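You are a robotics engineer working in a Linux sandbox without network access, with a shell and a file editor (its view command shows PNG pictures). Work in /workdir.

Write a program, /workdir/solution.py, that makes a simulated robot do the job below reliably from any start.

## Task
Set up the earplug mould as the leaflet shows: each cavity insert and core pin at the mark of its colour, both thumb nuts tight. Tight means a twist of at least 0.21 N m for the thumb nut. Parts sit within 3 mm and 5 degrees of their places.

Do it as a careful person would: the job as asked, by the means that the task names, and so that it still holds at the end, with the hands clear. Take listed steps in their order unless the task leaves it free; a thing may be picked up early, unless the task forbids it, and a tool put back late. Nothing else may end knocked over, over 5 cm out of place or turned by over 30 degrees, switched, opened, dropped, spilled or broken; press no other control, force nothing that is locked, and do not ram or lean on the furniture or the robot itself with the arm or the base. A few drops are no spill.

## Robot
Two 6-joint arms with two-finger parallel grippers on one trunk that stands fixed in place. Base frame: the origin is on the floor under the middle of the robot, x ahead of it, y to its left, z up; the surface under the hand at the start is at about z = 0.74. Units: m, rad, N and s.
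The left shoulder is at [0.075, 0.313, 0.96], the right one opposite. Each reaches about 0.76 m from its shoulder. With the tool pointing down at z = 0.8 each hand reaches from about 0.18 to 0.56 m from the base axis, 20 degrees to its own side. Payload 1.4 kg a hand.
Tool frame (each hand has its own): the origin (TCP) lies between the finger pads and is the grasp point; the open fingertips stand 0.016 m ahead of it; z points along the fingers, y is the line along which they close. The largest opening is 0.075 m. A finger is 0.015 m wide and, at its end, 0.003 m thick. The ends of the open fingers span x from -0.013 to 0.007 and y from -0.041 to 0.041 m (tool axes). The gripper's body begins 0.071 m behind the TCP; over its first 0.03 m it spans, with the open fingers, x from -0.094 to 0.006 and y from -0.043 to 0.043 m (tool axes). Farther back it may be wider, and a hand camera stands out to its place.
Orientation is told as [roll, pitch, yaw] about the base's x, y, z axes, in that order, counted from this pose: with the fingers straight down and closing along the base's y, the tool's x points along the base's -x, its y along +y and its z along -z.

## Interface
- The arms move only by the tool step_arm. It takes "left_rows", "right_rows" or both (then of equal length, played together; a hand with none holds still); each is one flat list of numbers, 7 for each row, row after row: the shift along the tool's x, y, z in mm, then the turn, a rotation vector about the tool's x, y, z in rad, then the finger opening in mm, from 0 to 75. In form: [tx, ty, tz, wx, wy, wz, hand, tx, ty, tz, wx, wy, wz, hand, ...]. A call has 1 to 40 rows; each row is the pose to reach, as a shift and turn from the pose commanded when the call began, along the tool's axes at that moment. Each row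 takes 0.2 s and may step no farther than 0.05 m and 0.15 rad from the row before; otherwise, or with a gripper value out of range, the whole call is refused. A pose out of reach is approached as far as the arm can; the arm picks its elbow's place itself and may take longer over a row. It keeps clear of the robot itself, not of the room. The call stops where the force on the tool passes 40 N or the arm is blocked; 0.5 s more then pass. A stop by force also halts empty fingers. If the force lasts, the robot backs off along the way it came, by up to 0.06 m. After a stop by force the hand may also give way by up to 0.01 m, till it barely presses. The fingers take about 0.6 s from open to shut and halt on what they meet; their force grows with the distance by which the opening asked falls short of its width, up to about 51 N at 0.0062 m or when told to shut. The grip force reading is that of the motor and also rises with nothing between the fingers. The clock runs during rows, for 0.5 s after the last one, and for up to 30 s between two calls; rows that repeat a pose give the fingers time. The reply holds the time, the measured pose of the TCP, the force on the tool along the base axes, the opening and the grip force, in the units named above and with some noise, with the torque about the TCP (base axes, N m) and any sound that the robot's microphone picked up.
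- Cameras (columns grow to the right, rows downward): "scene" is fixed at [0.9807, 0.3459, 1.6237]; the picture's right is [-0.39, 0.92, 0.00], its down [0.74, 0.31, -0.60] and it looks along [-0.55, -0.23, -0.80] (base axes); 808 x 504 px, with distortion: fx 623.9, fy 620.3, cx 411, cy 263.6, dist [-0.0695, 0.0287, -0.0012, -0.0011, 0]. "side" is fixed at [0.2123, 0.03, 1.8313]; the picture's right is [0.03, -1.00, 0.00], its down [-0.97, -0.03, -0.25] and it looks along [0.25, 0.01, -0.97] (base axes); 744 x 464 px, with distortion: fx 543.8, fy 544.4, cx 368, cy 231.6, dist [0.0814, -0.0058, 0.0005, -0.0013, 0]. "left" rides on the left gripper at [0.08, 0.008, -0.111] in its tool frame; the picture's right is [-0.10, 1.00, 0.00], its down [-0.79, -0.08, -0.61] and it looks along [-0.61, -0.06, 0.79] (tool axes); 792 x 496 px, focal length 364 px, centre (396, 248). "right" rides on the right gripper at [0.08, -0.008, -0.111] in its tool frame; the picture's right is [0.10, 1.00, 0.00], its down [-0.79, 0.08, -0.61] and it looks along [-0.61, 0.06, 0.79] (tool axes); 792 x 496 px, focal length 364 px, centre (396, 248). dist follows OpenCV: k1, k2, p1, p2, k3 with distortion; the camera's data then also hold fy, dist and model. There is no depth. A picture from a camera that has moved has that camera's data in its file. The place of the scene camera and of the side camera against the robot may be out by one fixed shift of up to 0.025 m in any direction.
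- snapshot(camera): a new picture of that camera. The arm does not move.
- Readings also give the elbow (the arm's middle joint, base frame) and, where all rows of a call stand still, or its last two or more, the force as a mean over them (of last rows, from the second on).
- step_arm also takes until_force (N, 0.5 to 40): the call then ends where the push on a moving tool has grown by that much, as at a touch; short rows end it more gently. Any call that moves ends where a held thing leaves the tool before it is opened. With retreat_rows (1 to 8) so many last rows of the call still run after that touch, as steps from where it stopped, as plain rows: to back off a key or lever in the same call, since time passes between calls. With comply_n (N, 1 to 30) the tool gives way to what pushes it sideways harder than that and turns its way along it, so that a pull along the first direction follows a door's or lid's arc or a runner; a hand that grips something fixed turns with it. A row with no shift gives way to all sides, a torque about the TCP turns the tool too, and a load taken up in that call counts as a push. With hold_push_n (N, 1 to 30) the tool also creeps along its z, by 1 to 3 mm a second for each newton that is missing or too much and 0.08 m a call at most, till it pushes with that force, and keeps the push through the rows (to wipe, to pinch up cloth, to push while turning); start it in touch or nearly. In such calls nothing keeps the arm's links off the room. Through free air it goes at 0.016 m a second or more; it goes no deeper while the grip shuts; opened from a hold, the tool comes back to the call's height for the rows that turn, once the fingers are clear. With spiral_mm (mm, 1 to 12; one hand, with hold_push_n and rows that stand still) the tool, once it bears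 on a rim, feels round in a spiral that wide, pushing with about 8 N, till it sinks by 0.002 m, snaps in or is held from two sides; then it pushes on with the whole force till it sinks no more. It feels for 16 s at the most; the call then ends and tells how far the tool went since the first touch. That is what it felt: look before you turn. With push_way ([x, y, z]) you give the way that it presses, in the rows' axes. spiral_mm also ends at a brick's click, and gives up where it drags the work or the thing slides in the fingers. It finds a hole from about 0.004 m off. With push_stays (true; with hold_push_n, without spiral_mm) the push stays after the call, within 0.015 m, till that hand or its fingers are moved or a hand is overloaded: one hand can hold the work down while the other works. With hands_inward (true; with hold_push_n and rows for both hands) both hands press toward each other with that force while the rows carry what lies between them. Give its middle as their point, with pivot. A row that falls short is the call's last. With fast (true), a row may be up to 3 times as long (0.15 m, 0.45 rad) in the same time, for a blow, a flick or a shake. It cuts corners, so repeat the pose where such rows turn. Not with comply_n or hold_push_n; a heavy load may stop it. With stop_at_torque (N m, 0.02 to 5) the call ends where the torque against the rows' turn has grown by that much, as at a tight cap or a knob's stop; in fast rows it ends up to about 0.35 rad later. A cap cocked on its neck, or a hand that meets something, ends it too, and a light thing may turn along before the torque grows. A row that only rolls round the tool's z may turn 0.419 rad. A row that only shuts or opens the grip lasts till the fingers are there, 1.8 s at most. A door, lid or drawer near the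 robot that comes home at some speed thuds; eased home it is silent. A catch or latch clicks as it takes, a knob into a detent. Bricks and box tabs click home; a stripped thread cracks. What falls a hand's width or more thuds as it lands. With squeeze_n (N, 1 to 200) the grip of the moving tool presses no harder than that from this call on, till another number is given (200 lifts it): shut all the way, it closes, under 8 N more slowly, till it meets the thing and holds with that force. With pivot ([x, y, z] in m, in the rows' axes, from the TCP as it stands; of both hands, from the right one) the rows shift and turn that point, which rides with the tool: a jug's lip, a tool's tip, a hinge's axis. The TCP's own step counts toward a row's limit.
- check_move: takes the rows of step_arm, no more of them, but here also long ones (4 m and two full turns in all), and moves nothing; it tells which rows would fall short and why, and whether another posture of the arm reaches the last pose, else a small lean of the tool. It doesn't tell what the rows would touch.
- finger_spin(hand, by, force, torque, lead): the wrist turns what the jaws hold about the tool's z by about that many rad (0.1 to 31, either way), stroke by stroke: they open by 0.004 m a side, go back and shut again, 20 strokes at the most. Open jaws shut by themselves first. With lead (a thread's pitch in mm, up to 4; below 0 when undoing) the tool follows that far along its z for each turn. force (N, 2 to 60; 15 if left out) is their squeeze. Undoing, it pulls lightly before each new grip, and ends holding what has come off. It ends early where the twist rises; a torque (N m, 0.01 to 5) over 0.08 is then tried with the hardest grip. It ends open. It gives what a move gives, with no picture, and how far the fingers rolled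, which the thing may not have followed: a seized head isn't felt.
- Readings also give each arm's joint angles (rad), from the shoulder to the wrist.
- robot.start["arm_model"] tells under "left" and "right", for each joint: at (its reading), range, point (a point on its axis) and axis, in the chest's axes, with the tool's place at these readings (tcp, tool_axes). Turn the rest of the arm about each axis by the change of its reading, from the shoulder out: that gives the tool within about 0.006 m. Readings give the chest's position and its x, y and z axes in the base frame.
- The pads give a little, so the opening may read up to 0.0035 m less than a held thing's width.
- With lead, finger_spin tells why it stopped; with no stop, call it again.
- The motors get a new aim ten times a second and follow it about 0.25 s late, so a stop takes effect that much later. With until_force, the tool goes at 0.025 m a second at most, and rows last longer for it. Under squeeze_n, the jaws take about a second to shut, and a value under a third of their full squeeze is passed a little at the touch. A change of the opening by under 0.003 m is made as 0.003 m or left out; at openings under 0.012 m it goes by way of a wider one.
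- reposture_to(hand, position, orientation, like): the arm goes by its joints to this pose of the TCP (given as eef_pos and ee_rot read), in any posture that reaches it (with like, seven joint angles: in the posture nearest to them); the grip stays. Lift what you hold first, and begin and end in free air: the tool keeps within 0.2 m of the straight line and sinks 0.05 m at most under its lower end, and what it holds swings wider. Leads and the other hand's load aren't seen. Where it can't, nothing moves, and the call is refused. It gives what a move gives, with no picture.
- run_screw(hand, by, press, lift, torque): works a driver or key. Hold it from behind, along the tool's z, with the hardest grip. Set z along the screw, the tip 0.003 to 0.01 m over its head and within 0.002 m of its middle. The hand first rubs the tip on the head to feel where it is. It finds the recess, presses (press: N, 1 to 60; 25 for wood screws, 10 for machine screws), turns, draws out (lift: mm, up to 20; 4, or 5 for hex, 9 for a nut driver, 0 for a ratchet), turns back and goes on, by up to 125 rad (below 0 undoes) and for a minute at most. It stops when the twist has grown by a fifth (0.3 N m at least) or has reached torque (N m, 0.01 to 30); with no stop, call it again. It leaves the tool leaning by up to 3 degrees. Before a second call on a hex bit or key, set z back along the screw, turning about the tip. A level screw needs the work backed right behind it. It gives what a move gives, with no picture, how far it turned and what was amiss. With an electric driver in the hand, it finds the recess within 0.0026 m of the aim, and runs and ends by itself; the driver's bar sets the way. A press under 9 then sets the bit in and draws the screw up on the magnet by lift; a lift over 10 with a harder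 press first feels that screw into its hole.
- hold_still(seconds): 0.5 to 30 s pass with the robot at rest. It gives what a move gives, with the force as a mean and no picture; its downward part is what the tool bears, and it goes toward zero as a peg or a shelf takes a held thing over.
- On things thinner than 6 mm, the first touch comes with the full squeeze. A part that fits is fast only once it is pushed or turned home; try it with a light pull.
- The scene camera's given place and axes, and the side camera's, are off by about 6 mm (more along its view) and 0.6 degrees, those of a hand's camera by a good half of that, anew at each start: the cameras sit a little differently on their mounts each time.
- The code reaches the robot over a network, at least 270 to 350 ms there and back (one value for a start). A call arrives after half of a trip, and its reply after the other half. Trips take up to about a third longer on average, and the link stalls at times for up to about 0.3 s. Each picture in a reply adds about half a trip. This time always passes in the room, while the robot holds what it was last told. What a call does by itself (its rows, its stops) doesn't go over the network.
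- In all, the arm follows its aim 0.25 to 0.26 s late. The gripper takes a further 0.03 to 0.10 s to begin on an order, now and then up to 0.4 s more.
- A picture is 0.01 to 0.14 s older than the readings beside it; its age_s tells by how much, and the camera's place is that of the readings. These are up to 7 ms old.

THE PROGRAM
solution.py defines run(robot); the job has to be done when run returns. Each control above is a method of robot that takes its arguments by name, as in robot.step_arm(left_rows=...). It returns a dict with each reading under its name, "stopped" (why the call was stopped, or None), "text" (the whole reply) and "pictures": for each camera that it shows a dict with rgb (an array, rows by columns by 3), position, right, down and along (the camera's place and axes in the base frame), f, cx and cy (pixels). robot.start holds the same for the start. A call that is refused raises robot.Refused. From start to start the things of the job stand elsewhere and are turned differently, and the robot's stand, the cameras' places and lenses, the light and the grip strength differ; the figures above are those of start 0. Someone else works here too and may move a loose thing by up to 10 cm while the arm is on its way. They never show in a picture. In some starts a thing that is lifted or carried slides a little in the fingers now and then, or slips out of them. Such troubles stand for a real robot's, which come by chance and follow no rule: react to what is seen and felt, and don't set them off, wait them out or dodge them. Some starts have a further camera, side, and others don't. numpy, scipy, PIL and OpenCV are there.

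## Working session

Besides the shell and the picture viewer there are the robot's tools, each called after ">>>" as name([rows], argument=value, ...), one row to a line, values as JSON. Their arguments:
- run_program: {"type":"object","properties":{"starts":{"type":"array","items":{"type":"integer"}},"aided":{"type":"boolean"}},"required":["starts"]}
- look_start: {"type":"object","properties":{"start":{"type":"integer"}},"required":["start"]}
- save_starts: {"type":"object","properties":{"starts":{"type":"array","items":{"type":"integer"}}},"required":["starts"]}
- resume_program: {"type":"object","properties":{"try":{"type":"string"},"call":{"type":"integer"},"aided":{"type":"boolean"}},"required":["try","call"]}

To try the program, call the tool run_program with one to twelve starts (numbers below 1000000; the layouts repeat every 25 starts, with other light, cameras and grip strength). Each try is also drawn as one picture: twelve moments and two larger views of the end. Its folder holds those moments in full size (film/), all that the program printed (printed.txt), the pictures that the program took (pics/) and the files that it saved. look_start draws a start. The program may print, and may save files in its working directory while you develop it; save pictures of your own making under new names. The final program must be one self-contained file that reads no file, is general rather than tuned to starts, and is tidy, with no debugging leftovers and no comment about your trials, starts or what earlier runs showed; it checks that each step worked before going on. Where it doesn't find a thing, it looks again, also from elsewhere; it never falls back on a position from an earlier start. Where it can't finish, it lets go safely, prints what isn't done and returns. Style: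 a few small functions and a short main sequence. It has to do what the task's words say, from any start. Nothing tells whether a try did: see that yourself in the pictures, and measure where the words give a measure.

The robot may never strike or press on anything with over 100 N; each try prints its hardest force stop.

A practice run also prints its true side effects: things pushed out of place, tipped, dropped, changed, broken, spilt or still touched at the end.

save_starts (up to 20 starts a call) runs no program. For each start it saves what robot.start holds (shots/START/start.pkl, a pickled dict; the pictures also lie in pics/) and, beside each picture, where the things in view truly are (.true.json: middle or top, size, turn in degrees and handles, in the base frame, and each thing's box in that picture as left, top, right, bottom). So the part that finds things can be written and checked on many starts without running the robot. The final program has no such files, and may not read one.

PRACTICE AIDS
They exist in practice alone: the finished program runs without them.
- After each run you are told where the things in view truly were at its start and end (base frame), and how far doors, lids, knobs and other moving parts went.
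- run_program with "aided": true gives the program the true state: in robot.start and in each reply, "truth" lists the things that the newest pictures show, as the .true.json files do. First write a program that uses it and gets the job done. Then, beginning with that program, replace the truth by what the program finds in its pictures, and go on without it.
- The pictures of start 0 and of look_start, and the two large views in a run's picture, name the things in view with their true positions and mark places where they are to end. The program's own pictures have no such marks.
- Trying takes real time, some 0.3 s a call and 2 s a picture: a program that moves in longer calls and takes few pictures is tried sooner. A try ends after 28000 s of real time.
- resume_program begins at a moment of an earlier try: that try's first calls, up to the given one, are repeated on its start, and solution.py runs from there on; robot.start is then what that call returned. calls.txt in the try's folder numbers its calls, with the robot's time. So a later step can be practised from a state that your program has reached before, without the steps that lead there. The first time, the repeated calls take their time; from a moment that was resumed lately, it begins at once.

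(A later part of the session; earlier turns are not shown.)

```bash
cd /workdir && cat src/a_*.py src/b_*.py src/c_*.py
```

```text
import copy
import itertools
from contextlib import suppress
from functools import partial

import cv2
import numpy as np
from scipy.optimize import least_squares
from scipy.spatial.transform import Rotation

MM = 0.001
DEG = np.pi / 180
X, Y, Z = np.eye(3)
DOWN = np.diag([-1.0, 1.0, -1.0])
inv = np.linalg.inv
norm = np.linalg.norm


# ---------------------------------------------------------------- geometry

def rot(vector):
    return cv2.Rodrigues(np.array(vector, float))[0]


def rotvec(R):
    return Rotation.from_matrix(R).as_rotvec()


def pose(R=np.eye(3), p=(0, 0, 0)):
    T = np.eye(4)
    T[:3, :3], T[:3, 3] = R, p
    return T


def apply(T, points):
    return np.asarray(points) @ T[:3, :3].T + T[:3, 3]


def nudged(T, step):
    """T shifted by step[:3] and turned about its own origin by step[3:]."""
    return pose(rot(step[3:]) @ T[:3, :3], T[:3, 3] + step[:3])


def shifted(T, shift):
    return pose(T[:3, :3], T[:3, 3] + shift)


def offset(T, origin):
    """The step that nudges origin to T."""
    return np.r_[T[:3, 3] - origin[:3, 3], rotvec(T[:3, :3] @ origin[:3, :3].T)]


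def unit(vector):
    return vector / np.maximum(norm(vector, axis=-1, keepdims=True), 1e-12)


def heading(vector):
    return np.arctan2(vector[1], vector[0])


def level(yaw):
    return np.array([np.cos(yaw), np.sin(yaw), 0.0])


def wrap(angle):
    return (angle + np.pi) % (2 * np.pi) - np.pi


def angle_between(a, b):
    return np.arctan2(norm(np.cross(a, b)), np.dot(a, b))


def swing(a, b):
    """The shortest turn that takes direction a to direction b."""
    return rot(unit(np.cross(a, b) + 1e-9 * Y) * angle_between(a, b))


def facing(yaw, lean=0.0, roll=0.0):
    """Tool axes: fingers down, leant forward by lean, the whole turned by yaw."""
    return rot(yaw * Z) @ rot(-lean * Y) @ rot(roll * X) @ DOWN


# ---------------------------------------------------------------- shapes of the things

TABLE = 0.74
COLOURS = ("green", "blue", "red", "purple")
HUES = {"red": (-16, 10), "orange": (10, 29), "brass": (29, 66), "green": (100, 160),
        "blue": (200, 242), "purple": (250, 300)}
ROW = dict(zip(COLOURS, np.array([-48, -16, 16, 48]) * MM))


def line(a, b, count):
    """Edge points as rows of place and direction; the inside lies to their left."""
    a, b = np.array(a, float), np.array(b, float)
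    t = np.linspace(0, 1, count + 2)[1:-1, None]
    return np.c_[(a + t * (b - a)) * MM, np.tile(unit(b - a), (count, 1))]


def rectangle(x, y, width, depth, counts, z=0.0):
    corners = [(x + i * width / 2, y + j * depth / 2, z) for i, j in ((-1, -1), (1, -1), (1, 1), (-1, 1))]
    return np.vstack([line(corners[i], corners[(i + 1) % 4], counts[i % 2]) for i in range(4)])


def circle(x, y, radius, count, z=0.0):
    a = np.arange(count) * 2 * np.pi / count
    return np.c_[np.c_[x + radius * np.cos(a), y + radius * np.sin(a), z + 0 * a] * MM, -np.sin(a), np.cos(a), 0 * a]


def turned(profile, x=0.0, y=0.0, count=48):
    """Points on a round body, from its (height, radius) profile."""
    return np.vstack([circle(x, y, radius, count, z)[:, :3] for z, radius in profile])


def box(low, high):
    return np.array(list(itertools.product(*zip(low, high)))) * MM


class Plate:
    """A flat part with four colour marks; its origin is the middle of its top face."""

    def __init__(self, name, size, mark_y, mark_depth, holes):
        self.name, self.width, self.posts = name, size[1] * MM, []
        self.body = box((-size[0] / 2, -size[1] / 2, -size[2]), (size[0] / 2, size[1] / 2, 0))
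        self.marks = {c: np.array([ROW[c], mark_y * MM, 0]) for c in COLOURS}
        self.groups = [(c, rectangle(ROW[c] / MM, mark_y, 24, mark_depth, (8, 5), 0.25)) for c in COLOURS]
        self.groups += [("hole", circle(x, y, r, 24 if r > 8 else 14)) for x, y, r in holes]
        self.groups += [("rim", rectangle(0, 0, size[0], size[1], (24, 8)))]

    def bearing(self, x, y, top, radius, rings=()):
        """This plate with an upright cylinder on it, whose top shows rings of these radii."""
        plate = copy.copy(self)
        plate.posts = self.posts + [np.array([x, y, top, radius]) * MM]
        plate.groups = self.groups + [("edge", circle(x, y, r, 24 if r > 8 else 14, top)) for r in rings]
        return plate

    def sunk(self, depth):
        return self

    def edges(self, eye):
        """The edges that no post hides from eye, with their kinds."""
        edges = np.vstack([points for _, points in self.groups])
        kinds = np.array([kind for kind, points in self.groups for _ in points])
        for *centre, top, radius in self.posts:
            rise = top - edges[:, 2:3]
            run = (eye[:2] - edges[:, :2]) * rise / np.maximum(eye[2] - edges[:, 2:3], MM)
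            share = np.sum((centre - edges[:, :2]) * run, axis=1) / (np.sum(run ** 2, axis=1) + 1e-12)
            nearest = edges[:, :2] + run * np.clip(share, 0, 1)[:, None]
            free = (rise[:, 0] < 0.5 * MM) | (norm(nearest - centre, axis=1) > radius + MM)
            edges, kinds = edges[free], kinds[free]
        return edges, kinds


TIP = 0.016
STUDS = [np.array([x, 4, 0]) * MM for x in (-88, 88)]
LID_SEAT = np.array([0, 4, 26]) * MM
BOLSTER = Plate("bolster", (210, 68, 26), -25.7, 15.3, [(ROW[c] / MM, -2, 12.25) for c in COLOURS])
LID = Plate("lid", (200, 56, 10), -22.7, 10.2,
            [(ROW[c] / MM, -6, 4.15) for c in COLOURS] + [(0, 17, 4.1), (-88, 0, 5.25), (88, 0, 5.25)])
SEATED_LID = LID
for stud_x in (-88, 88):
    BOLSTER = BOLSTER.bearing(stud_x, 4, 40.2, 5, [3.1]).bearing(stud_x, 4, 16.1, 10.2, [10.2])
    SEATED_LID = SEATED_LID.bearing(stud_x, 0, 14.2, 4, [3.1])

# A finger in tool axes, with y counted outward from its pad: its outline and its bulk.
FINGER_OUTLINE = [((-22.5, 0, -5), (-5.2, 0, 15.6), 14), ((-5.2, 0, 15.6), (3.5, 0, 15.7), 8),
                  ((5, 3.6, 16), (8, 6.1, -12), 16)]
FINGER_BULK = [np.array([(-5, 0, 16), (4, 0, 16), (5, 3.6, 16), (8, 6.1, -12), (8, 0, -12), (-28, 0, -12)]) * MM,
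               np.array([(8, 6.1, -12), (8, 0, -12), (-28, 0, -12), (-60, 0, -60), (13, 0, -60), (13, 32, -60)]) * MM]


class Round:
    """A round part; its origin is the middle of its foot and its z runs up its axis.

    In mm: profile lists (height, radius) from the foot up, and from the height tint on it is coloured;
    bore is the radius of the hole in its top, rest the height of its foot on its tray, sleeve how deep
    it stands in a holder there, and grip the height on it at which the fingertips take it.
    """

    def __init__(self, name, colour, profile, bore, rest, grip, tint=0.0, sleeve=-1.0):
        self.name, self.colour, self.profile = name, colour, np.array(profile, float)
        self.height, self.width = profile[-1][0] * MM, 2 * self.profile[:, 1].max() * MM
        self.rest, self.grip, self.sleeve = TABLE + rest * MM, grip * MM, sleeve * MM
        self.tint, self.floor = (tint - 0.1) * MM, -1
        self.body = turned(profile, count=16)
        self.patch = turned([(z, r) for z, r in profile if z >= tint])
        self.top_rings = [r for r in (profile[-1][1], bore) if r]
        slopes = np.arctan2(*np.diff(self.profile, axis=0).T)
        rings = [*self.profile[np.r_[True, np.abs(np.diff(slopes)) > 0.8, True]]]
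        rings += [(profile[-1][0], bore)] * int(bore > 0)
        self.rings = np.vstack([circle(0, 0, r, int(12 + 2 * r), z) for z, r in rings])

    @property
    def middle(self):
        return self.patch.mean(axis=0)

    def sunk(self, depth):
        """This part with its foot out of sight in a hole."""
        part = copy.copy(self)
        part.floor, part.patch = depth, np.maximum(self.patch, [-1, -1, depth])
        return part

    def edges(self, eye):
        """The rings and flanks that can be seen from eye, with their kinds."""
        edges = [self.rings]
        for (z0, r0), (z1, r1) in zip(self.profile, self.profile[1:]):
            if z1 - z0 > 3:
                reach = (r0 + (r1 - r0) / (z1 - z0) * (eye[2] / MM - z0)) * MM / norm(eye[:2])
                for side in (-1, 1) * int(abs(reach) < 1):
                    out = level(heading(eye) + side * np.arccos(reach))
                    edges.append(line(out * r0 + Z * z0, out * r1 + Z * z1, int((z1 - z0) / 2)))
        edges = np.vstack(edges)
        rays = edges[:, None, :3] / MM + unit(eye - edges[:, None, :3]) * np.geomspace(0.6, 45, 25)[:, None]
        radius = np.interp(rays[..., 2], *self.profile.T, left=0, right=0)
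        free = np.all(norm(rays[..., :2], axis=2) > radius - 0.05, axis=1) & (edges[:, 2] > self.floor)
        return edges[free], np.where(edges[free, 2] > self.tint, "edge", "rim")


INSERTS = {c: Round(c + " insert", c, [(0.6, 12), (27.3, 12), (28, 11.45)], bore, rest=4, grip=17)
           for c, bore in zip(COLOURS, (4.85, 5.45, 6.1, 6.7))}
PINS = {c: Round(c + " pin", c, [(0, 1), (2, 2.15), (13, 2.15), (13, 3.95), (22, 3.95), (22, 7.8), (36, 6.75)],
                 bore=0, rest=6, grip=26, tint=22, sleeve=21.5) for c in COLOURS}
NUT = Round("thumb nut", "brass", [(0, 9), (6.6, 9), (6.6, 13.6), (15.7, 13.4)], bore=4.6, rest=3.5, grip=7)
NOZZLE = Round("nozzle", "orange", [(0, 3), (1.2, 3.9), (8.2, 3.9), (8.2, 7.2), (16, 10), (29, 10)],
               bore=8.65, rest=6, grip=18, sleeve=9.5)


# ---------------------------------------------------------------- pictures

class Picture:
    """A white-balanced picture of a hand camera, with the camera's pose."""

    def __init__(self, data, camera):
        rgb = data["rgb"].astype(np.float32)
        grey = rgb.mean(axis=2)
        bright = (grey > np.median(grey)) & (rgb.max(axis=2) < 250)
        self.rgb = rgb / np.median(rgb[bright], axis=0)
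        self.hsv = cv2.cvtColor(cv2.GaussianBlur(self.rgb, (0, 0), 0.7), cv2.COLOR_RGB2HSV)
        self.f, self.centre = data["f"], np.array([data["cx"], data["cy"]]) - 0.5
        self.camera, self.masks = camera, {}
        self.hidden = np.zeros(grey.shape, np.uint8)

    def mask(self, colour):
        if colour not in self.masks:
            hue, saturation, value = cv2.split(self.hsv)
            low, high = HUES[colour]
            least = 0.42 if colour in ("brass", "orange") else 0.25
            inside = ((hue - low) % 360 < high - low) & (saturation > least) & (saturation * value > 0.035)
            self.masks[colour] = inside.astype(np.float32)
        return self.masks[colour]

    def blobs(self, colour, least=12):
        """The pixels of each patch of a colour."""
        mask = cv2.morphologyEx(self.mask(colour).astype(np.uint8), cv2.MORPH_OPEN, np.ones((2, 2)))
        count, labels, stats, _ = cv2.connectedComponentsWithStats(mask)
        return [np.argwhere(labels[y:y + h, x:x + w] == i)[:, ::-1] + [x - 0.5, y - 0.5]
                for i, (x, y, w, h, area) in enumerate(stats) if i and area >= least]

    def project(self, points):
        q = (points - self.camera[:3, 3]) @ self.camera[:3, :3]
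        return self.f * q[..., :2] / np.maximum(q[..., 2:], 0.01) + self.centre

    def ray(self, pixel):
        return unit(self.camera[:3, :3] @ np.r_[(pixel - self.centre) / self.f, 1])

    def on_level(self, pixel, z):
        ray = self.ray(pixel)
        return self.camera[:3, 3] + ray * (z - self.camera[2, 3]) / min(ray[2], -0.05)

    def covered(self, solids):
        """What the hand and these convex solids hide."""
        hidden = self.hidden.copy()
        for solid in solids:
            hull = cv2.convexHull(np.round(self.project(solid)).astype(np.int32))
            cv2.fillConvexPoly(hidden, hull, 1)
            cv2.polylines(hidden, [hull], True, 1, 4)
        return hidden

    def hide(self, solids):
        self.hidden = self.covered(solids)

    def without(self, solids):
        """This picture with some solids hidden."""
        picture = copy.copy(self)
        picture.hide(solids)
        return picture

    def shows(self, pixels, hidden):
        size = np.array(hidden.shape[::-1])
        inside = np.all((pixels > 3) & (pixels < size - 4), axis=-1)
        cells = np.clip(np.round(pixels).astype(int), 0, size - 1)
        return inside & (hidden[cells[..., 1], cells[..., 0]] == 0)

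    def find_edges(self, pixels, outward, kinds, reach):
        """How far outward each expected edge truly lies, and whether it was found."""
        steps = np.arange(-reach - 2, reach + 2.1, 0.5)
        grid = pixels[:, None] + steps[:, None] * outward[:, None]
        along = (outward[:, ::-1] * [1, -1])[:, None]

        def scan(image):
            return sum(cv2.remap(image, (grid + k * along).astype(np.float32), None, cv2.INTER_LINEAR,
                                 borderMode=cv2.BORDER_REPLICATE) for k in (-0.8, 0, 0.8)) / 3

        colour = scan(self.rgb)
        change = colour[:, 5:-3] - colour[:, 3:-5]
        strength = norm(change, axis=2)
        score = strength / np.sqrt(norm(colour[:, 4:-4], axis=2) + 0.1)
        for kind in set(kinds):
            rows = kinds == kind
            if kind in HUES:
                inside = scan(self.mask(kind))[rows]
                score[rows] *= np.clip(inside[:, :-8] - inside[:, 8:], 0, 1) ** 2
            elif kind == "hole":
                score[rows] *= change[rows].sum(axis=2) > 0
        score[:, 1:-1] *= (strength[:, 1:-1] >= strength[:, :-2]) & (strength[:, 1:-1] >= strength[:, 2:])
        score *= 1 - 0.5 * (steps[4:-4] / reach) ** 2
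        best = score[:, 1:-1].argmax(axis=1) + 1
        rows = np.arange(len(best))
        a, b, c = (strength[rows, best + k] for k in (-1, 0, 1))
        peak = np.clip((a - c) / np.minimum(a - 2 * b + c, -1e-9), -1, 1)
        return steps[4:-4][best] + 0.25 * peak, score[rows, best] > 0.025


class Fit:
    """A thing's pose, moved from a guess until its edges lie on those of a picture.

    edges(T) gives the edge points and their kinds at pose T; trust is the information
    matrix of the guess, and sharpness that of the picture alone.
    """

    def __init__(self, picture, guess, trust, edges, hidden, reaches=(8, 5, 3, 2, 2), start=None):
        self.T = guess if start is None else start
        for reach in reaches:
            points, directions, self.kinds = edges(self.T)
            pixels = picture.project(points)
            outward = unit(picture.project(points + 1e-4 * directions) - pixels)[:, ::-1] * [-1, 1]
            self.visible = picture.shows(pixels, hidden)
            shift, found = picture.find_edges(pixels, outward, self.kinds, reach)
            used = (found & self.visible) * np.where(self.kinds == "rim", 0.3, 1.0)
            self.seen = pixels + shift[:, None] * outward
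            own = apply(inv(self.T), points)
            for width in (reach / 2, reach / 4, reach / 5):
                points = apply(self.T, own)
                pixels = picture.project(points)
                miss = np.sum((self.seen - pixels) * outward, axis=1)
                slope = np.stack([np.sum((picture.project(points + 1e-5 * e) - pixels) * outward, axis=1)
                                  for e in np.eye(3)], axis=1) / 1e-5
                J = np.c_[slope, np.cross(points - self.T[:3, 3], slope)]
                weighted = J.T * used / (1 + (miss / width) ** 2) / 0.7 ** 2
                self.sharpness = weighted @ J
                pull = weighted @ miss - trust @ offset(self.T, guess)
                self.T = nudged(self.T, np.linalg.solve(self.sharpness + trust, pull))
        self.miss = np.where(found & self.visible, miss, 9)
        self.agrees = np.abs(self.miss) < 0.9
        self.trust = inv(inv(trust + self.sharpness / 4) + inv(trusted(0.6 * MM, 0.4 * DEG)))

    def share(self, kinds=None):
        """The share of the visible edge points that the picture bears out."""
        rows = self.kinds != "rim" if kinds is None else np.isin(self.kinds, kinds)
        return self.agrees[rows].sum() / max(self.visible[rows].sum(), 8)


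def trusted(shift, turn, R=np.eye(3)):
    """The information matrix of a pose known to these spreads (m and rad) along and about the axes R."""
    axes = np.kron(np.eye(2), R)
    return axes @ np.diag(np.r_[np.ones(3) * shift, np.ones(3) * turn] ** -2.0) @ axes.T


def fit_edges(picture, thing, guess, trust, reaches=(8, 5, 3, 2, 2), start=None):
    """Fit a plate or a round part by its edges."""
    def edges(T):
        rows, kinds = thing.edges(apply(inv(T), picture.camera[:3, 3]))
        return apply(T, rows[:, :3]), rows[:, 3:] @ T[:3, :3].T, kinds

    return Fit(picture, guess, trust, edges, picture.hidden, reaches, start)


def on_bench(point):
    return 0.1 < point[0] < 0.69 and abs(point[1]) < 0.7 and -0.025 < point[2] - TABLE < 0.09


def plate_guesses(picture, plate, z):
    """Level poses at which a plate's marks would lie on patches of their colours."""
    spots = {c: [picture.on_level(b.mean(axis=0), z) for b in picture.blobs(c)] for c in COLOURS}
    guesses = []
    for first, second in itertools.combinations(COLOURS, 2):
        for a, b in itertools.product(spots[first], spots[second]):
            scale = norm(b - a) / (ROW[second] - ROW[first])
            if 0.75 < scale < 1.3 and on_bench(a):
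                expected = {c: a + unit(b - a) * scale * (ROW[c] - ROW[first]) for c in COLOURS}
                votes = sum(any(norm(s - expected[c]) < 6 * MM for s in spots[c]) for c in COLOURS)
                R = rot(heading(b - a) * Z)
                eye = picture.camera[:3, 3]
                guesses.append((votes, pose(R, eye + (a - eye) / scale - R @ plate.marks[first])))
    distinct = []
    for _, T in sorted(guesses, key=lambda g: -g[0]):
        if all(norm(T[:3, 3] - other[:3, 3]) > 12 * MM for other in distinct):
            distinct.append(T)
    return [T @ pose(p=-Y * aside * MM) for aside in (0, 8, 16, 24) for T in distinct[:5]]


def find_plate(picture, plate, z, expected=None):
    """The best fit of a plate in the picture, or None."""
    trust = trusted(0.02, 4 * DEG)
    best = None
    for guess in ([] if expected is None else [expected]) + plate_guesses(picture, plate, z):
        fit = fit_edges(picture, plate, guess, trust)
        fit = fit_edges(picture, plate, fit.T, trust, (3, 2, 2))
        sound = (fit.share(COLOURS) > 0.6 and fit.share(["hole", "rim", "edge"]) > 0.35 and fit.agrees.sum() > 60
                 and abs(fit.T[2, 3] - z) < 0.04 and angle_between(fit.T[:3, 2], Z) < 14 * DEG)
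        if sound and (best is None or fit.agrees.sum() > best.agrees.sum()):
            best = fit
        if best and best.share() > 0.75:
            break
    return best


def finger_solids(gap):
    return [(bulk + Y * gap / 2) * [1, side, 1] for bulk in FINGER_BULK for side in (-1, 1)]


def fit_fingers(picture, tool, gap):
    """Where the fingers truly are before the camera."""
    outline = np.vstack([line(*edge) for edge in FINGER_OUTLINE]) + np.r_[Y * gap / 2, 0, 0, 0]
    both = np.vstack([outline * [1, 1, 1, -1, -1, -1], outline * [1, -1, 1, 1, -1, 1]])

    def edges(T):
        return apply(T, both[:, :3]), both[:, 3:] @ T[:3, :3].T, np.full(len(both), "hole")

    return Fit(picture, tool, trusted(5 * MM, 1e-4), edges, np.zeros_like(picture.hidden), (24, 16, 10, 5, 3, 2))


def fit_patch(picture, part, guess, trust, reaches=(8, 5, 3)):
    """A rough fit of a round part by the outline of its colour."""
    def edges(T):
        points = apply(T, part.patch)
        pixels = picture.project(points)
        ring = cv2.convexHull(pixels.astype(np.float32), clockwise=True, returnPoints=False)[:, 0]
        ring = np.r_[ring, ring[0]]
        run = np.r_[0, np.cumsum(norm(np.diff(pixels[ring], axis=0), axis=1))]
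        at = (np.arange(40) + 0.5) / 40 * run[-1]

        def outline(where):
            return np.stack([np.interp(where, run, points[ring, k], period=run[-1]) for k in range(3)], axis=1)

        return outline(at), unit(outline(at + 1) - outline(at - 1)), np.full(len(at), part.colour)

    return Fit(picture, guess, trust, edges, picture.hidden, reaches)


def fit_round(picture, part, guess, trust):
    return fit_edges(picture, part, guess, trust, (3, 2, 2), fit_patch(picture, part, guess, trust).T)


def overlap(picture, part, T, outline):
    """How well a part's colour at pose T covers an outline, from 0 to 1."""
    hull = cv2.convexHull(picture.project(apply(T, part.patch)).astype(np.float32))
    common = cv2.intersectConvexConvex(outline, hull)[0]
    return common / (cv2.contourArea(outline) + cv2.contourArea(hull) - common)


def resting(picture, part, outline, R, z):
    """The pose, turned by R and resting at height z, that puts a part's colour behind an outline."""
    T = pose(R, Z * (z - (part.body @ R.T)[:, 2].min()))
    middle = apply(T, part.middle)
    centre = (outline[:, 0].min(axis=0) + outline[:, 0].max(axis=0)) / 2
    return shifted(T, picture.on_level(centre, middle[2]) - middle)


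def find_rounds(picture, part, stances, levels):
    """A fit for each such part in the picture that rests in one of the stances on one of the levels."""
    found = []
    for blob in picture.blobs(part.colour, 60):
        if not picture.shows(blob, picture.hidden).all():
            continue
        outline = cv2.convexHull(blob.astype(np.float32))
        guesses = [resting(picture, part, outline, R, z) for R in stances for z in levels]
        scored = [(overlap(picture, part, T, outline), i) for i, T in enumerate(guesses) if on_bench(T[:3, 3])]
        fits = []
        for score, i in sorted(scored, reverse=True)[:6]:
            T = guesses[i]
            if score > 0.55:
                for turn in (3, 6):
                    fit = fit_round(picture, part, T, trusted(np.array([8, 8, 2]) * MM, turn * DEG))
                    T = fit.T
                if fit.share() > 0.62 and overlap(picture, part, T, outline) > 0.65:
                    fits.append(fit)
        if fits:
            found.append(max(fits, key=lambda fit: fit.share(["edge", "rim"]) + fit.share()))
    return found
```

```bash
cd /workdir && cat src/d_*.py src/e_*.py
```

```text
# ---------------------------------------------------------------- arms

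JOINTS = [0, 1, 3, 4, 5, 6]
STIFFNESS = np.array([80, 80, 80, 10, 10, 10.0])  # N m per rad
PLAY = np.array([3.2, 1.0, 0.7, 0.7, 1.8, 0.8]) * 1e-3
LAG = np.array([[-12, -29, -21, -14, -16, -14], [12, 21, 15, 14, 16, 14]]) * 1e-3  # friction, down and up
MARGIN = np.array([0.1, 0.1, 0.3, 0.08, 0.2, 0.08])
WRIST = np.array([0, 0, 0, 1, 1, 1])
OPEN = 0.075
CLEAR = 0.865
JOINT_PACE = np.array([0.07, 0.08, 0.08, 0.12, 0.12, 0.13])
ROW_WEIGHT = np.array([1, 1, 1, 0.2, 0.2, 0.2])
# How the arm differs from its model: joint offsets, joint sag, the tool's shift and turn, and the height.
ERRORS = np.r_[np.zeros(6), 0, 0.03, 0, 0.1, 0.1, 0, np.zeros(7)]
DOUBT = np.r_[0.01, 0.02, 0.02, 0.04, 0.03, 0.05, 0, 0.02, 0.04, 0.1, 0.1, 0, [1.5 * MM] * 3, [0.4 * DEG] * 3, 4 * MM]


class Arm:
    """One arm: its kinematics as the camera corrects them, and moves that allow for friction."""

    def __init__(self, robot, side):
        self.robot, self.side, self.sign = robot, side, 1 if side == "left" else -1
        model, chest = robot.start["arm_model"][side], np.array(robot.start["chest position"])
        self.zero = np.array(model["at"])[JOINTS]
        self.low, self.high = np.array(model["range"])[JOINTS].T
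        self.points = np.array(model["point"])[JOINTS] + chest
        self.axes = unit(np.array(model["axis"])[JOINTS])
        axes = Rotation.from_matrix(np.array(model["tool_axes"]).T).as_matrix()
        self.tool = pose(axes, model["tcp"] + chest)
        self.errors, self.sights = ERRORS.copy(), []
        self.held, self.grasp, self.watched = None, None, None
        self.q, self.gap, self.lag, self.load = self.zero.copy(), OPEN, LAG.copy(), 0.0
        self.take(robot.start)
        self.command = self.chain(self.zero)[0]
        self.mount = inv(self.command) @ camera_pose(robot.start["pictures"][side])

    def chain(self, q):
        """The tool's pose by the nominal model, with each joint's point and axis."""
        T, points, axes = np.eye(4), [], []
        for point, axis, turn in zip(self.points, self.axes, q - self.zero):
            points.append(apply(T, point))
            axes.append(T[:3, :3] @ axis)
            R = rot(axis * turn)
            T = T @ pose(R, point - R @ point)
        return T @ self.tool, np.array(points), np.array(axes)

    def jacobian(self, q, at=None):
        T, points, axes = self.chain(q)
        return np.c_[np.cross(axes, (T[:3, 3] if at is None else at) - points), axes].T

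    def levers(self, q):
        return -self.jacobian(q, apply(self.chain(q)[0], (-0.044, 0, -0.11)))[2]

    def place(self, q):
        """The tool's true pose at these joint angles."""
        e = self.errors
        T = self.chain(q + e[:6] + e[6:12] * self.levers(q))[0] @ pose(rot(e[15:18]), e[12:15])
        return shifted(T, e[18] * Z)

    @property
    def T(self):
        return self.place(self.q)

    def solve(self, T, q=None, loose=False):
        """Joint angles that put the tool at T, or None; loose gives up the turn for the place."""
        low, high = self.low + MARGIN, self.high - MARGIN
        if q is None:
            q = self.zero * [0, 1, 1, 1, 1, 0]
            q[0] = self.axes[0, 2] * heading(T[:3, 3] - self.points[0])
        weight = ROW_WEIGHT ** (2 if loose else 1)
        for _ in range(25):
            miss = offset(T, self.place(q)) * weight
            if norm(miss) < 5e-5:
                return q
            J = self.jacobian(q) * weight[:, None]
            step = np.linalg.solve(J.T @ J + 2e-5 * np.eye(6), J.T @ miss)
            J[:, (q <= low) & (step < 0) | (q >= high) & (step > 0)] = 0
            step = np.linalg.solve(J.T @ J + 2e-5 * np.eye(6), J.T @ miss)
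            q = np.clip(q + step / max(1, np.abs(step).max() / 0.5), low, high)
            if np.abs(step).max() < 1e-5:
                break
        return q if loose else None

    def reaches(self, T, rise=0.0):
        """Whether the tool can be at T, and higher by rise, with the hand clear of the robot's base."""
        hand = apply(T, [self.mount[:3, 3], (-0.094, 0, -0.085), (0, 0, 0)])
        if np.any((hand[:, 0] < 0.205) & (hand[:, 2] < 0.9)):
            return False
        q = self.solve(T)
        return q is not None and self.solve(shifted(T, Z * rise), q) is not None

    def take(self, reply):
        """Take over the readings of a reply."""
        self.reply = reply
        q = np.array(reply[self.side + "_joint angles"])[JOINTS]
        read = pose(Rotation.from_euler("xyz", reply[self.side + "_ee_rot"]).as_matrix() @ DOWN,
                    reply[self.side + "_eef_pos"])
        weight = np.array([4, 4, 4, 1, 1, 1]) / 4e-4
        J = self.jacobian(q) * weight[:, None]
        q += np.linalg.solve(J.T @ J + np.eye(6) / 5e-4 ** 2, J.T @ (offset(read, self.chain(q)[0]) * weight))
        self.q = np.clip(self.q, q - PLAY, q + PLAY)
        self.opening = reply[self.side + "_finger_gap"]

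    def send(self, aims):
        """Play rows of joint aims."""
        poses = [self.command]
        for aim in aims:
            T = self.chain(np.clip(aim, self.low + 0.01, self.high - 0.01))[0]
            last, step = poses[-1], offset(T, poses[-1])
            count = int(max(norm(step[:3]) / 0.045, norm(step[3:]) / 0.14)) + 1
            poses += [nudged(last, step * (i + 1) / count) for i in range(count)]
        for first in range(1, len(poses), 40):
            part = poses[first:first + 40]
            rows = [inv(self.command) @ T for T in part]
            flat = [float(v) for D in rows for v in (*D[:3, 3] / MM, *rotvec(D[:3, :3]), self.gap / MM)]
            self.take(self.robot.step_arm(**{self.side + "_rows": flat}))
            self.command = part[-1]
            trouble = self.reply["stopped"]
            if trouble:
                self.command = self.chain(self.q)[0]
            elif "out of reach" in self.reply["text"]:
                trouble = "fell short"
            elif self.has_lost():
                trouble = "lost its load"
            if trouble:
                log("STOP", trouble, self.opening, self.T[:3, 3], [k + str(v) for k, v in self.reply.items() if "reach" in k or "sound" in k])
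                raise Mishap(f"the {self.side} arm {trouble}")

    def has_lost(self):
        return self.held is not None and self.opening < self.held.width - 7 * MM

    def recover(self):
        """After a mishap: ease off, open unless a part is carried, rise, and set a command that is known exactly."""
        with suppress(Mishap):
            self.relax()
        if self.held is None or self.has_lost():
            self.held, self.load = None, 0.0
            self.grip(max(self.gap, min(self.opening + 0.008, OPEN)))
        with suppress(Mishap):
            self.follow(self.climb(self.q, CLEAR), free=False)
        command = self.chain(np.clip(self.q, self.low + MARGIN, self.high - MARGIN))[0]
        turn = Rotation.from_matrix(command[:3, :3] @ DOWN).as_euler("xyz")
        with suppress(self.robot.Refused):
            self.take(self.robot.reposture_to(hand=self.side, position=command[:3, 3].tolist(),
                                              orientation=turn.tolist(), like=self.reply[self.side + "_joint angles"]))
            self.command = command

    def aims(self, path, force=(0, 0, 0), twist=0.0):
        """The aims that draw the joints along a path against friction, with a force and a twist to spare."""
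        wrench = np.r_[force + self.load * Z, twist * Z]
        aims, at, way = [], self.q.copy(), np.zeros(6)
        for q in path:
            moves = np.abs(q - at) > 1.5e-3
            way, at = np.where(moves, np.sign(q - at), way), np.where(moves, q, at)
            lag = np.where(way > 0, self.lag[1], np.where(way < 0, self.lag[0], self.lag.mean(axis=0)))
            aims.append(q + lag + self.jacobian(q).T @ wrench / STIFFNESS)
        return aims, way

    def path(self, T, pace, start=None):
        """Joint angles along the straight way to T, pace metres to a row; None if out of reach."""
        q = self.q if start is None else start
        origin = self.place(q)
        step = offset(T, origin)
        count = int(max(norm(step[:3]), norm(step[3:]) * 0.2) / pace) + 1
        path = []
        for i in range(count):
            q = self.solve(nudged(origin, step * (i + 1) / count), q)
            if q is None:
                return None
            path.append(q)
        return path

    def follow(self, path, force=(0, 0, 0), free=True, rest=3):
        aims, way = self.aims(path, force)
        before = self.q
        self.send(aims + aims[-1:] * rest)
        if free:
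            for j in np.flatnonzero(way * (path[-1] - before) > 4e-3):
                self.lag[int(way[j] > 0), j] += 0.2 * np.clip(path[-1][j] - self.q[j], -0.008, 0.008)

    def move(self, T, pace=0.008, **options):
        path = self.path(T, pace)
        if path is None:
            raise Mishap("a pose is out of reach")
        self.follow(path, **options)

    def raised(self, q, z):
        at = self.place(q)
        return q if at[2, 3] >= z else self.solve(shifted(at, Z * (z - at[2, 3])), q, loose=True)

    def climb(self, q, floor):
        """Joint angles along the way straight up to a height."""
        return [self.raised(q, z) for z in np.arange(floor, self.place(q)[2, 3], -0.015)[::-1]] or [q]

    def travel(self, T, floor=CLEAR):
        """Go up to a clear height, across by the joints, and down to T or as near to it as the arm gets."""
        goal = self.solve(T)
        goal = self.solve(T, loose=True) if goal is None else goal
        up, down = self.climb(self.q, floor), self.climb(goal, floor)[::-1]
        count = int(np.max(np.abs(down[0] - up[-1]) / JOINT_PACE)) + 1
        across = [self.raised(q, floor) for q in np.linspace(up[-1], down[0], count + 1)[1:]]
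        self.follow(up + across + down + [goal], free=False)

    def settle(self, T, within=0.7 * MM, tries=4):
        for _ in range(tries):
            self.move(T)
            if norm(offset(T, self.T) * ROW_WEIGHT / [1, 1, 2, 4, 4, 4]) < within:
                break

    def trim(self, T, point, span=0.0):
        """Flick the wrist until the shoulder alone would lower a point of the tool to where it is at T.

        The wrist sticks and slips in finer steps than the big joints; span is the lever on which the yaw counts.
        """
        extra, last = np.zeros(6), np.zeros(6)
        for count in range(12):
            at = apply(self.T, point)
            J = self.jacobian(self.q, at)[[0, 1, 2, 5]] * [0, 1, 0, 1, 1, 1] * [[1], [1], [1], [span]]
            step = np.linalg.pinv(J) @ np.r_[apply(T, point) - at, offset(T, self.T)[5] * span] * WRIST
            miss = np.abs(step) * norm(J, axis=0)
            if norm(miss) < (0.2 + 0.03 * count) * MM:
                break
            way = np.sign(step) * (miss > 0.15 * MM)
            extra += np.where(way * last > 0, 3.5e-3, 0) - np.where(way * last < 0, 3e-3, 0)
            last = np.where(way, way, last)
            rest = self.resting() + step * np.abs(way)
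            self.send([rest + way * (0.6 * np.ptp(self.lag, axis=0) + extra + 0.4 * np.abs(step)), rest, rest])
        log("   trim", count, miss[3:] * 1000)

    def dip(self, depth):
        """Lower the tool by the shoulder alone, so that the other joints stay as they are."""
        turn = -depth / self.jacobian(self.q)[2, 1] * np.eye(6)[1]
        self.follow([self.q + turn * share for share in np.linspace(0.2, 1, 5)], free=False)

    def shake_down(self, T, push):
        """Go down to T with a push to spare and a trembling wrist, so that a close fit does not bind."""
        path = self.path(T, 0.0015) or [self.q]
        aims = self.aims(path + path[-1:] * 6, -Z * push)[0]
        tremor = [0.9 * np.ptp(self.lag, axis=0) * WRIST * np.sin(1.6 * i + np.arange(6) * 2.1) for i in range(len(aims))]
        self.send([aim + shake for aim, shake in zip(aims, tremor)] + aims[-1:] * 2)

    def grip(self, gap, squeeze=200):
        self.gap = gap
        self.take(self.robot.step_arm(**{self.side + "_rows": [0, 0, 0, 0, 0, 0, gap / MM] * 3}, squeeze_n=squeeze))

    def let_go(self, gap, rise):
        self.relax()
        self.grip(gap)
        self.held, self.load = None, 0.0
        self.move(shifted(self.T, Z * rise), 0.005)

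    def look(self):
        picture = Picture(self.robot.snapshot(camera=self.side)["pictures"][self.side], self.T @ self.mount)
        picture.hidden = picture.covered([apply(self.T, solid) for solid in finger_solids(self.opening)])
        return picture

    def find_fingers(self):
        """Correct the camera's place on the hand by the fingers in its picture."""
        fit = fit_fingers(self.look(), self.T, self.opening)
        if fit.share() > 0.8:
            self.mount = inv(fit.T) @ self.T @ self.mount
        return fit.share() > 0.8

    def resting(self):
        return self.aims([self.q])[0][0]

    def relax(self):
        """Stop pressing on whatever the tool touches."""
        self.send([self.resting()] * 3)

    def park(self):
        self.travel(pose(facing(0), (0.27, 0.4 * self.sign, 0.95)))

    def learn(self, fit, plate, z):
        """Correct the kinematics by all sights so far of plates that lie level and still; gives the plate's pose."""
        seen = inv(self.T) @ fit.T
        blur = max(1, (norm(seen[:3, 3] - self.mount[:3, 3]) / 0.22) ** 2) * (0.85 / fit.share()) ** 2
        self.sights.append((self.q, seen, z, blur, self.watched is plate))
        self.watched = plate

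        def misfit(change):
            self.errors = ERRORS + change * DOUBT
            misses, before = [change], None
            for q, seen, z, blur, same in self.sights:
                T = self.place(q) @ seen
                misses.append(np.r_[(T[2, 3] - z) / (0.8 * MM), T[:2, 2] / (0.3 * DEG)] / blur)
                if same:
                    misses.append(offset(T, before[0])[[0, 1, 5]] / [MM, MM, 0.35 * DEG] / np.hypot(blur, before[1]))
                before = T, blur
            return np.concatenate(misses)

        start = (self.errors - ERRORS) / np.maximum(DOUBT, 1e-9)
        change = least_squares(misfit, start, loss="soft_l1", f_scale=2, xtol=1e-2, max_nfev=15).x
        self.errors = ERRORS + change * DOUBT
        log("   learn", len(self.sights), round(blur, 1), misfit(change)[-6:], self.errors[:6] * 1000)
        return self.T @ seen


class Mishap(Exception):
    """A step that has gone wrong."""


def camera_pose(data):
    axes = Rotation.from_matrix(np.array([data["right"], data["down"], data["along"]]).T)
    return pose(axes.as_matrix(), data["position"])


# ---------------------------------------------------------------- the mould and the search for things

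VIEWS = [(0.36, 0.25, 5), (0.43, 0.22, 20), (0.38, 0.08, 5), (0.34, 0.44, 5), (0.24, 0.25, 5), (0.24, 0.05, 5),
         (0.43, 0.38, 20), (0.43, 0.06, 20)]
BOLSTER_TOP = TABLE + 0.026


def views(arm):
    """Pictures of the arm's side of the bench from one place after another."""
    for x, y, lean in VIEWS:
        arm.travel(first_pose(arm, np.array([x, y * arm.sign, 0.95]), [0], range(lean, 50, 5)))
        yield arm.look()


def first_pose(arm, tip, yaws, leans, rise=0.0, axis=Z):
    """The first of these ways to bring the fingertips to a point that the arm reaches with room to spare."""
    outward = level(heading(tip - arm.points[0]))
    for lean, yaw in itertools.product(leans, yaws):
        R = swing(Z, axis) @ facing(yaw, lean * DEG)
        T = pose(R, tip - R[:, 2] * TIP)
        if arm.reaches(shifted(T, 0.015 * outward), rise) and arm.reaches(T):
            return T
    raise Mishap("a place is out of reach")


def watch_plate(arm, picture, plate, z, expected=None):
    """The fit of a plate that lies level, if the picture shows it; the arm learns from the sight."""
    fit = find_plate(picture, plate, z, expected)
    if fit is None or not on_bench(fit.T[:3, 3]):
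        return None
    T = arm.learn(fit, plate, z)
    picture.camera = arm.T @ arm.mount
    flat = pose(rot(heading(T[:3, 0]) * Z), [*T[:2, 3], z])
    return fit_edges(picture, plate, flat, trusted(np.array([3, 3, 0.7]) * MM, np.array([0.2, 0.2, 2]) * DEG),
                     (3, 2, 2))


class Mould:
    """The bolster with what has been put on it; T is the pose of its uppermost plate."""

    def __init__(self):
        self.T, self.trust, self.plate, self.z = None, None, BOLSTER, BOLSTER_TOP

    def add(self, part, place):
        self.plate = self.plate.bearing(*place[:2] / MM, (place[2] + part.height) / MM, part.width / 2 / MM,
                                        part.top_rings)

    def posts(self):
        """Upright cylinders (x, y, top, radius) that cover the mould."""
        body = [(x, y, 0, 0.017) for x in np.linspace(-0.09, 0.09, 13) for y in (-0.019, 0.017)]
        return [np.r_[apply(self.T, post[:3]), post[3]] for post in body + self.plate.posts]

    def bulk(self, margin):
        """The corners of a box round the mould."""
        return apply(self.T, box((-105 - margin, -38 - margin, (TABLE - self.z) / MM), (105 + margin, 34 + margin, 16)))

    def see(self, arm, picture):
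        """Find the mould in a picture."""
        fit = watch_plate(arm, picture, self.plate, self.z, self.T)
        if fit:
            self.T, self.trust = fit.T, fit.trust
        return fit is not None

    def track(self, picture):
        """Follow the mould in a picture that shows only a little of it."""
        for reaches in (4, 3, 2, 2), (10, 6, 4, 2, 2):
            fit = fit_edges(picture, self.plate, self.T, self.trust, reaches)
            log("   track", (offset(fit.T, self.T) * U6), round(fit.share(), 2), fit.agrees.sum())
            if fit.share() > 0.5 and fit.agrees.sum() > 20:
                self.T, self.trust = fit.T, fit.trust
                return True
        return False

    def overview(self, arm):
        """Look at the whole mould from close by, and search for it if it is not there."""
        yaw = heading(self.T[:3, 3] - arm.points[0])
        for turn, height in ((0, 0.1), (0.6, 0.11), (-0.6, 0.11), (0, 0.16)):
            arm.travel(first_pose(arm, self.T[:3, 3] + Z * height, [yaw + turn, yaw], range(5, 50, 5)))
            if self.see(arm, arm.look()):
                return
        if not any(self.see(arm, picture) for picture in views(arm)):
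            raise Mishap("the mould is not to be seen")


def make_way(arms, arm):
    """Park the other arm."""
    for other in arms:
        if other is not arm and other.T[1, 3] * other.sign < 0.37:
            other.park()


def calibrate(arms, mould):
    """Learn the first arm's errors from its fingers and from the bolster, seen from several sides."""
    arm, fingers, sightings = arms[0], False, 0
    make_way(arms, arm)
    arm.sights, arm.watched = [], None
    for _ in views(arm):
        fingers = fingers or arm.find_fingers()
        if fingers and mould.see(arm, arm.look()):
            break
    else:
        raise Mishap("the bolster is not to be seen")
    for turn, back, height in ((0, 0.1, 0.15), (0.7, 0.05, 0.12), (-0.7, 0.05, 0.12), (0, 0.03, 0.1)):
        yaw = heading(mould.T[:3, 3] - arm.points[0])
        tip = mould.T[:3, 3] - back * level(yaw) + Z * height
        arm.travel(first_pose(arm, tip, [yaw + turn, yaw + turn / 2], range(5, 50, 5)))
        sightings += mould.see(arm, arm.look())
    if sightings < 3:
        raise Mishap("the bolster is hard to see")
```

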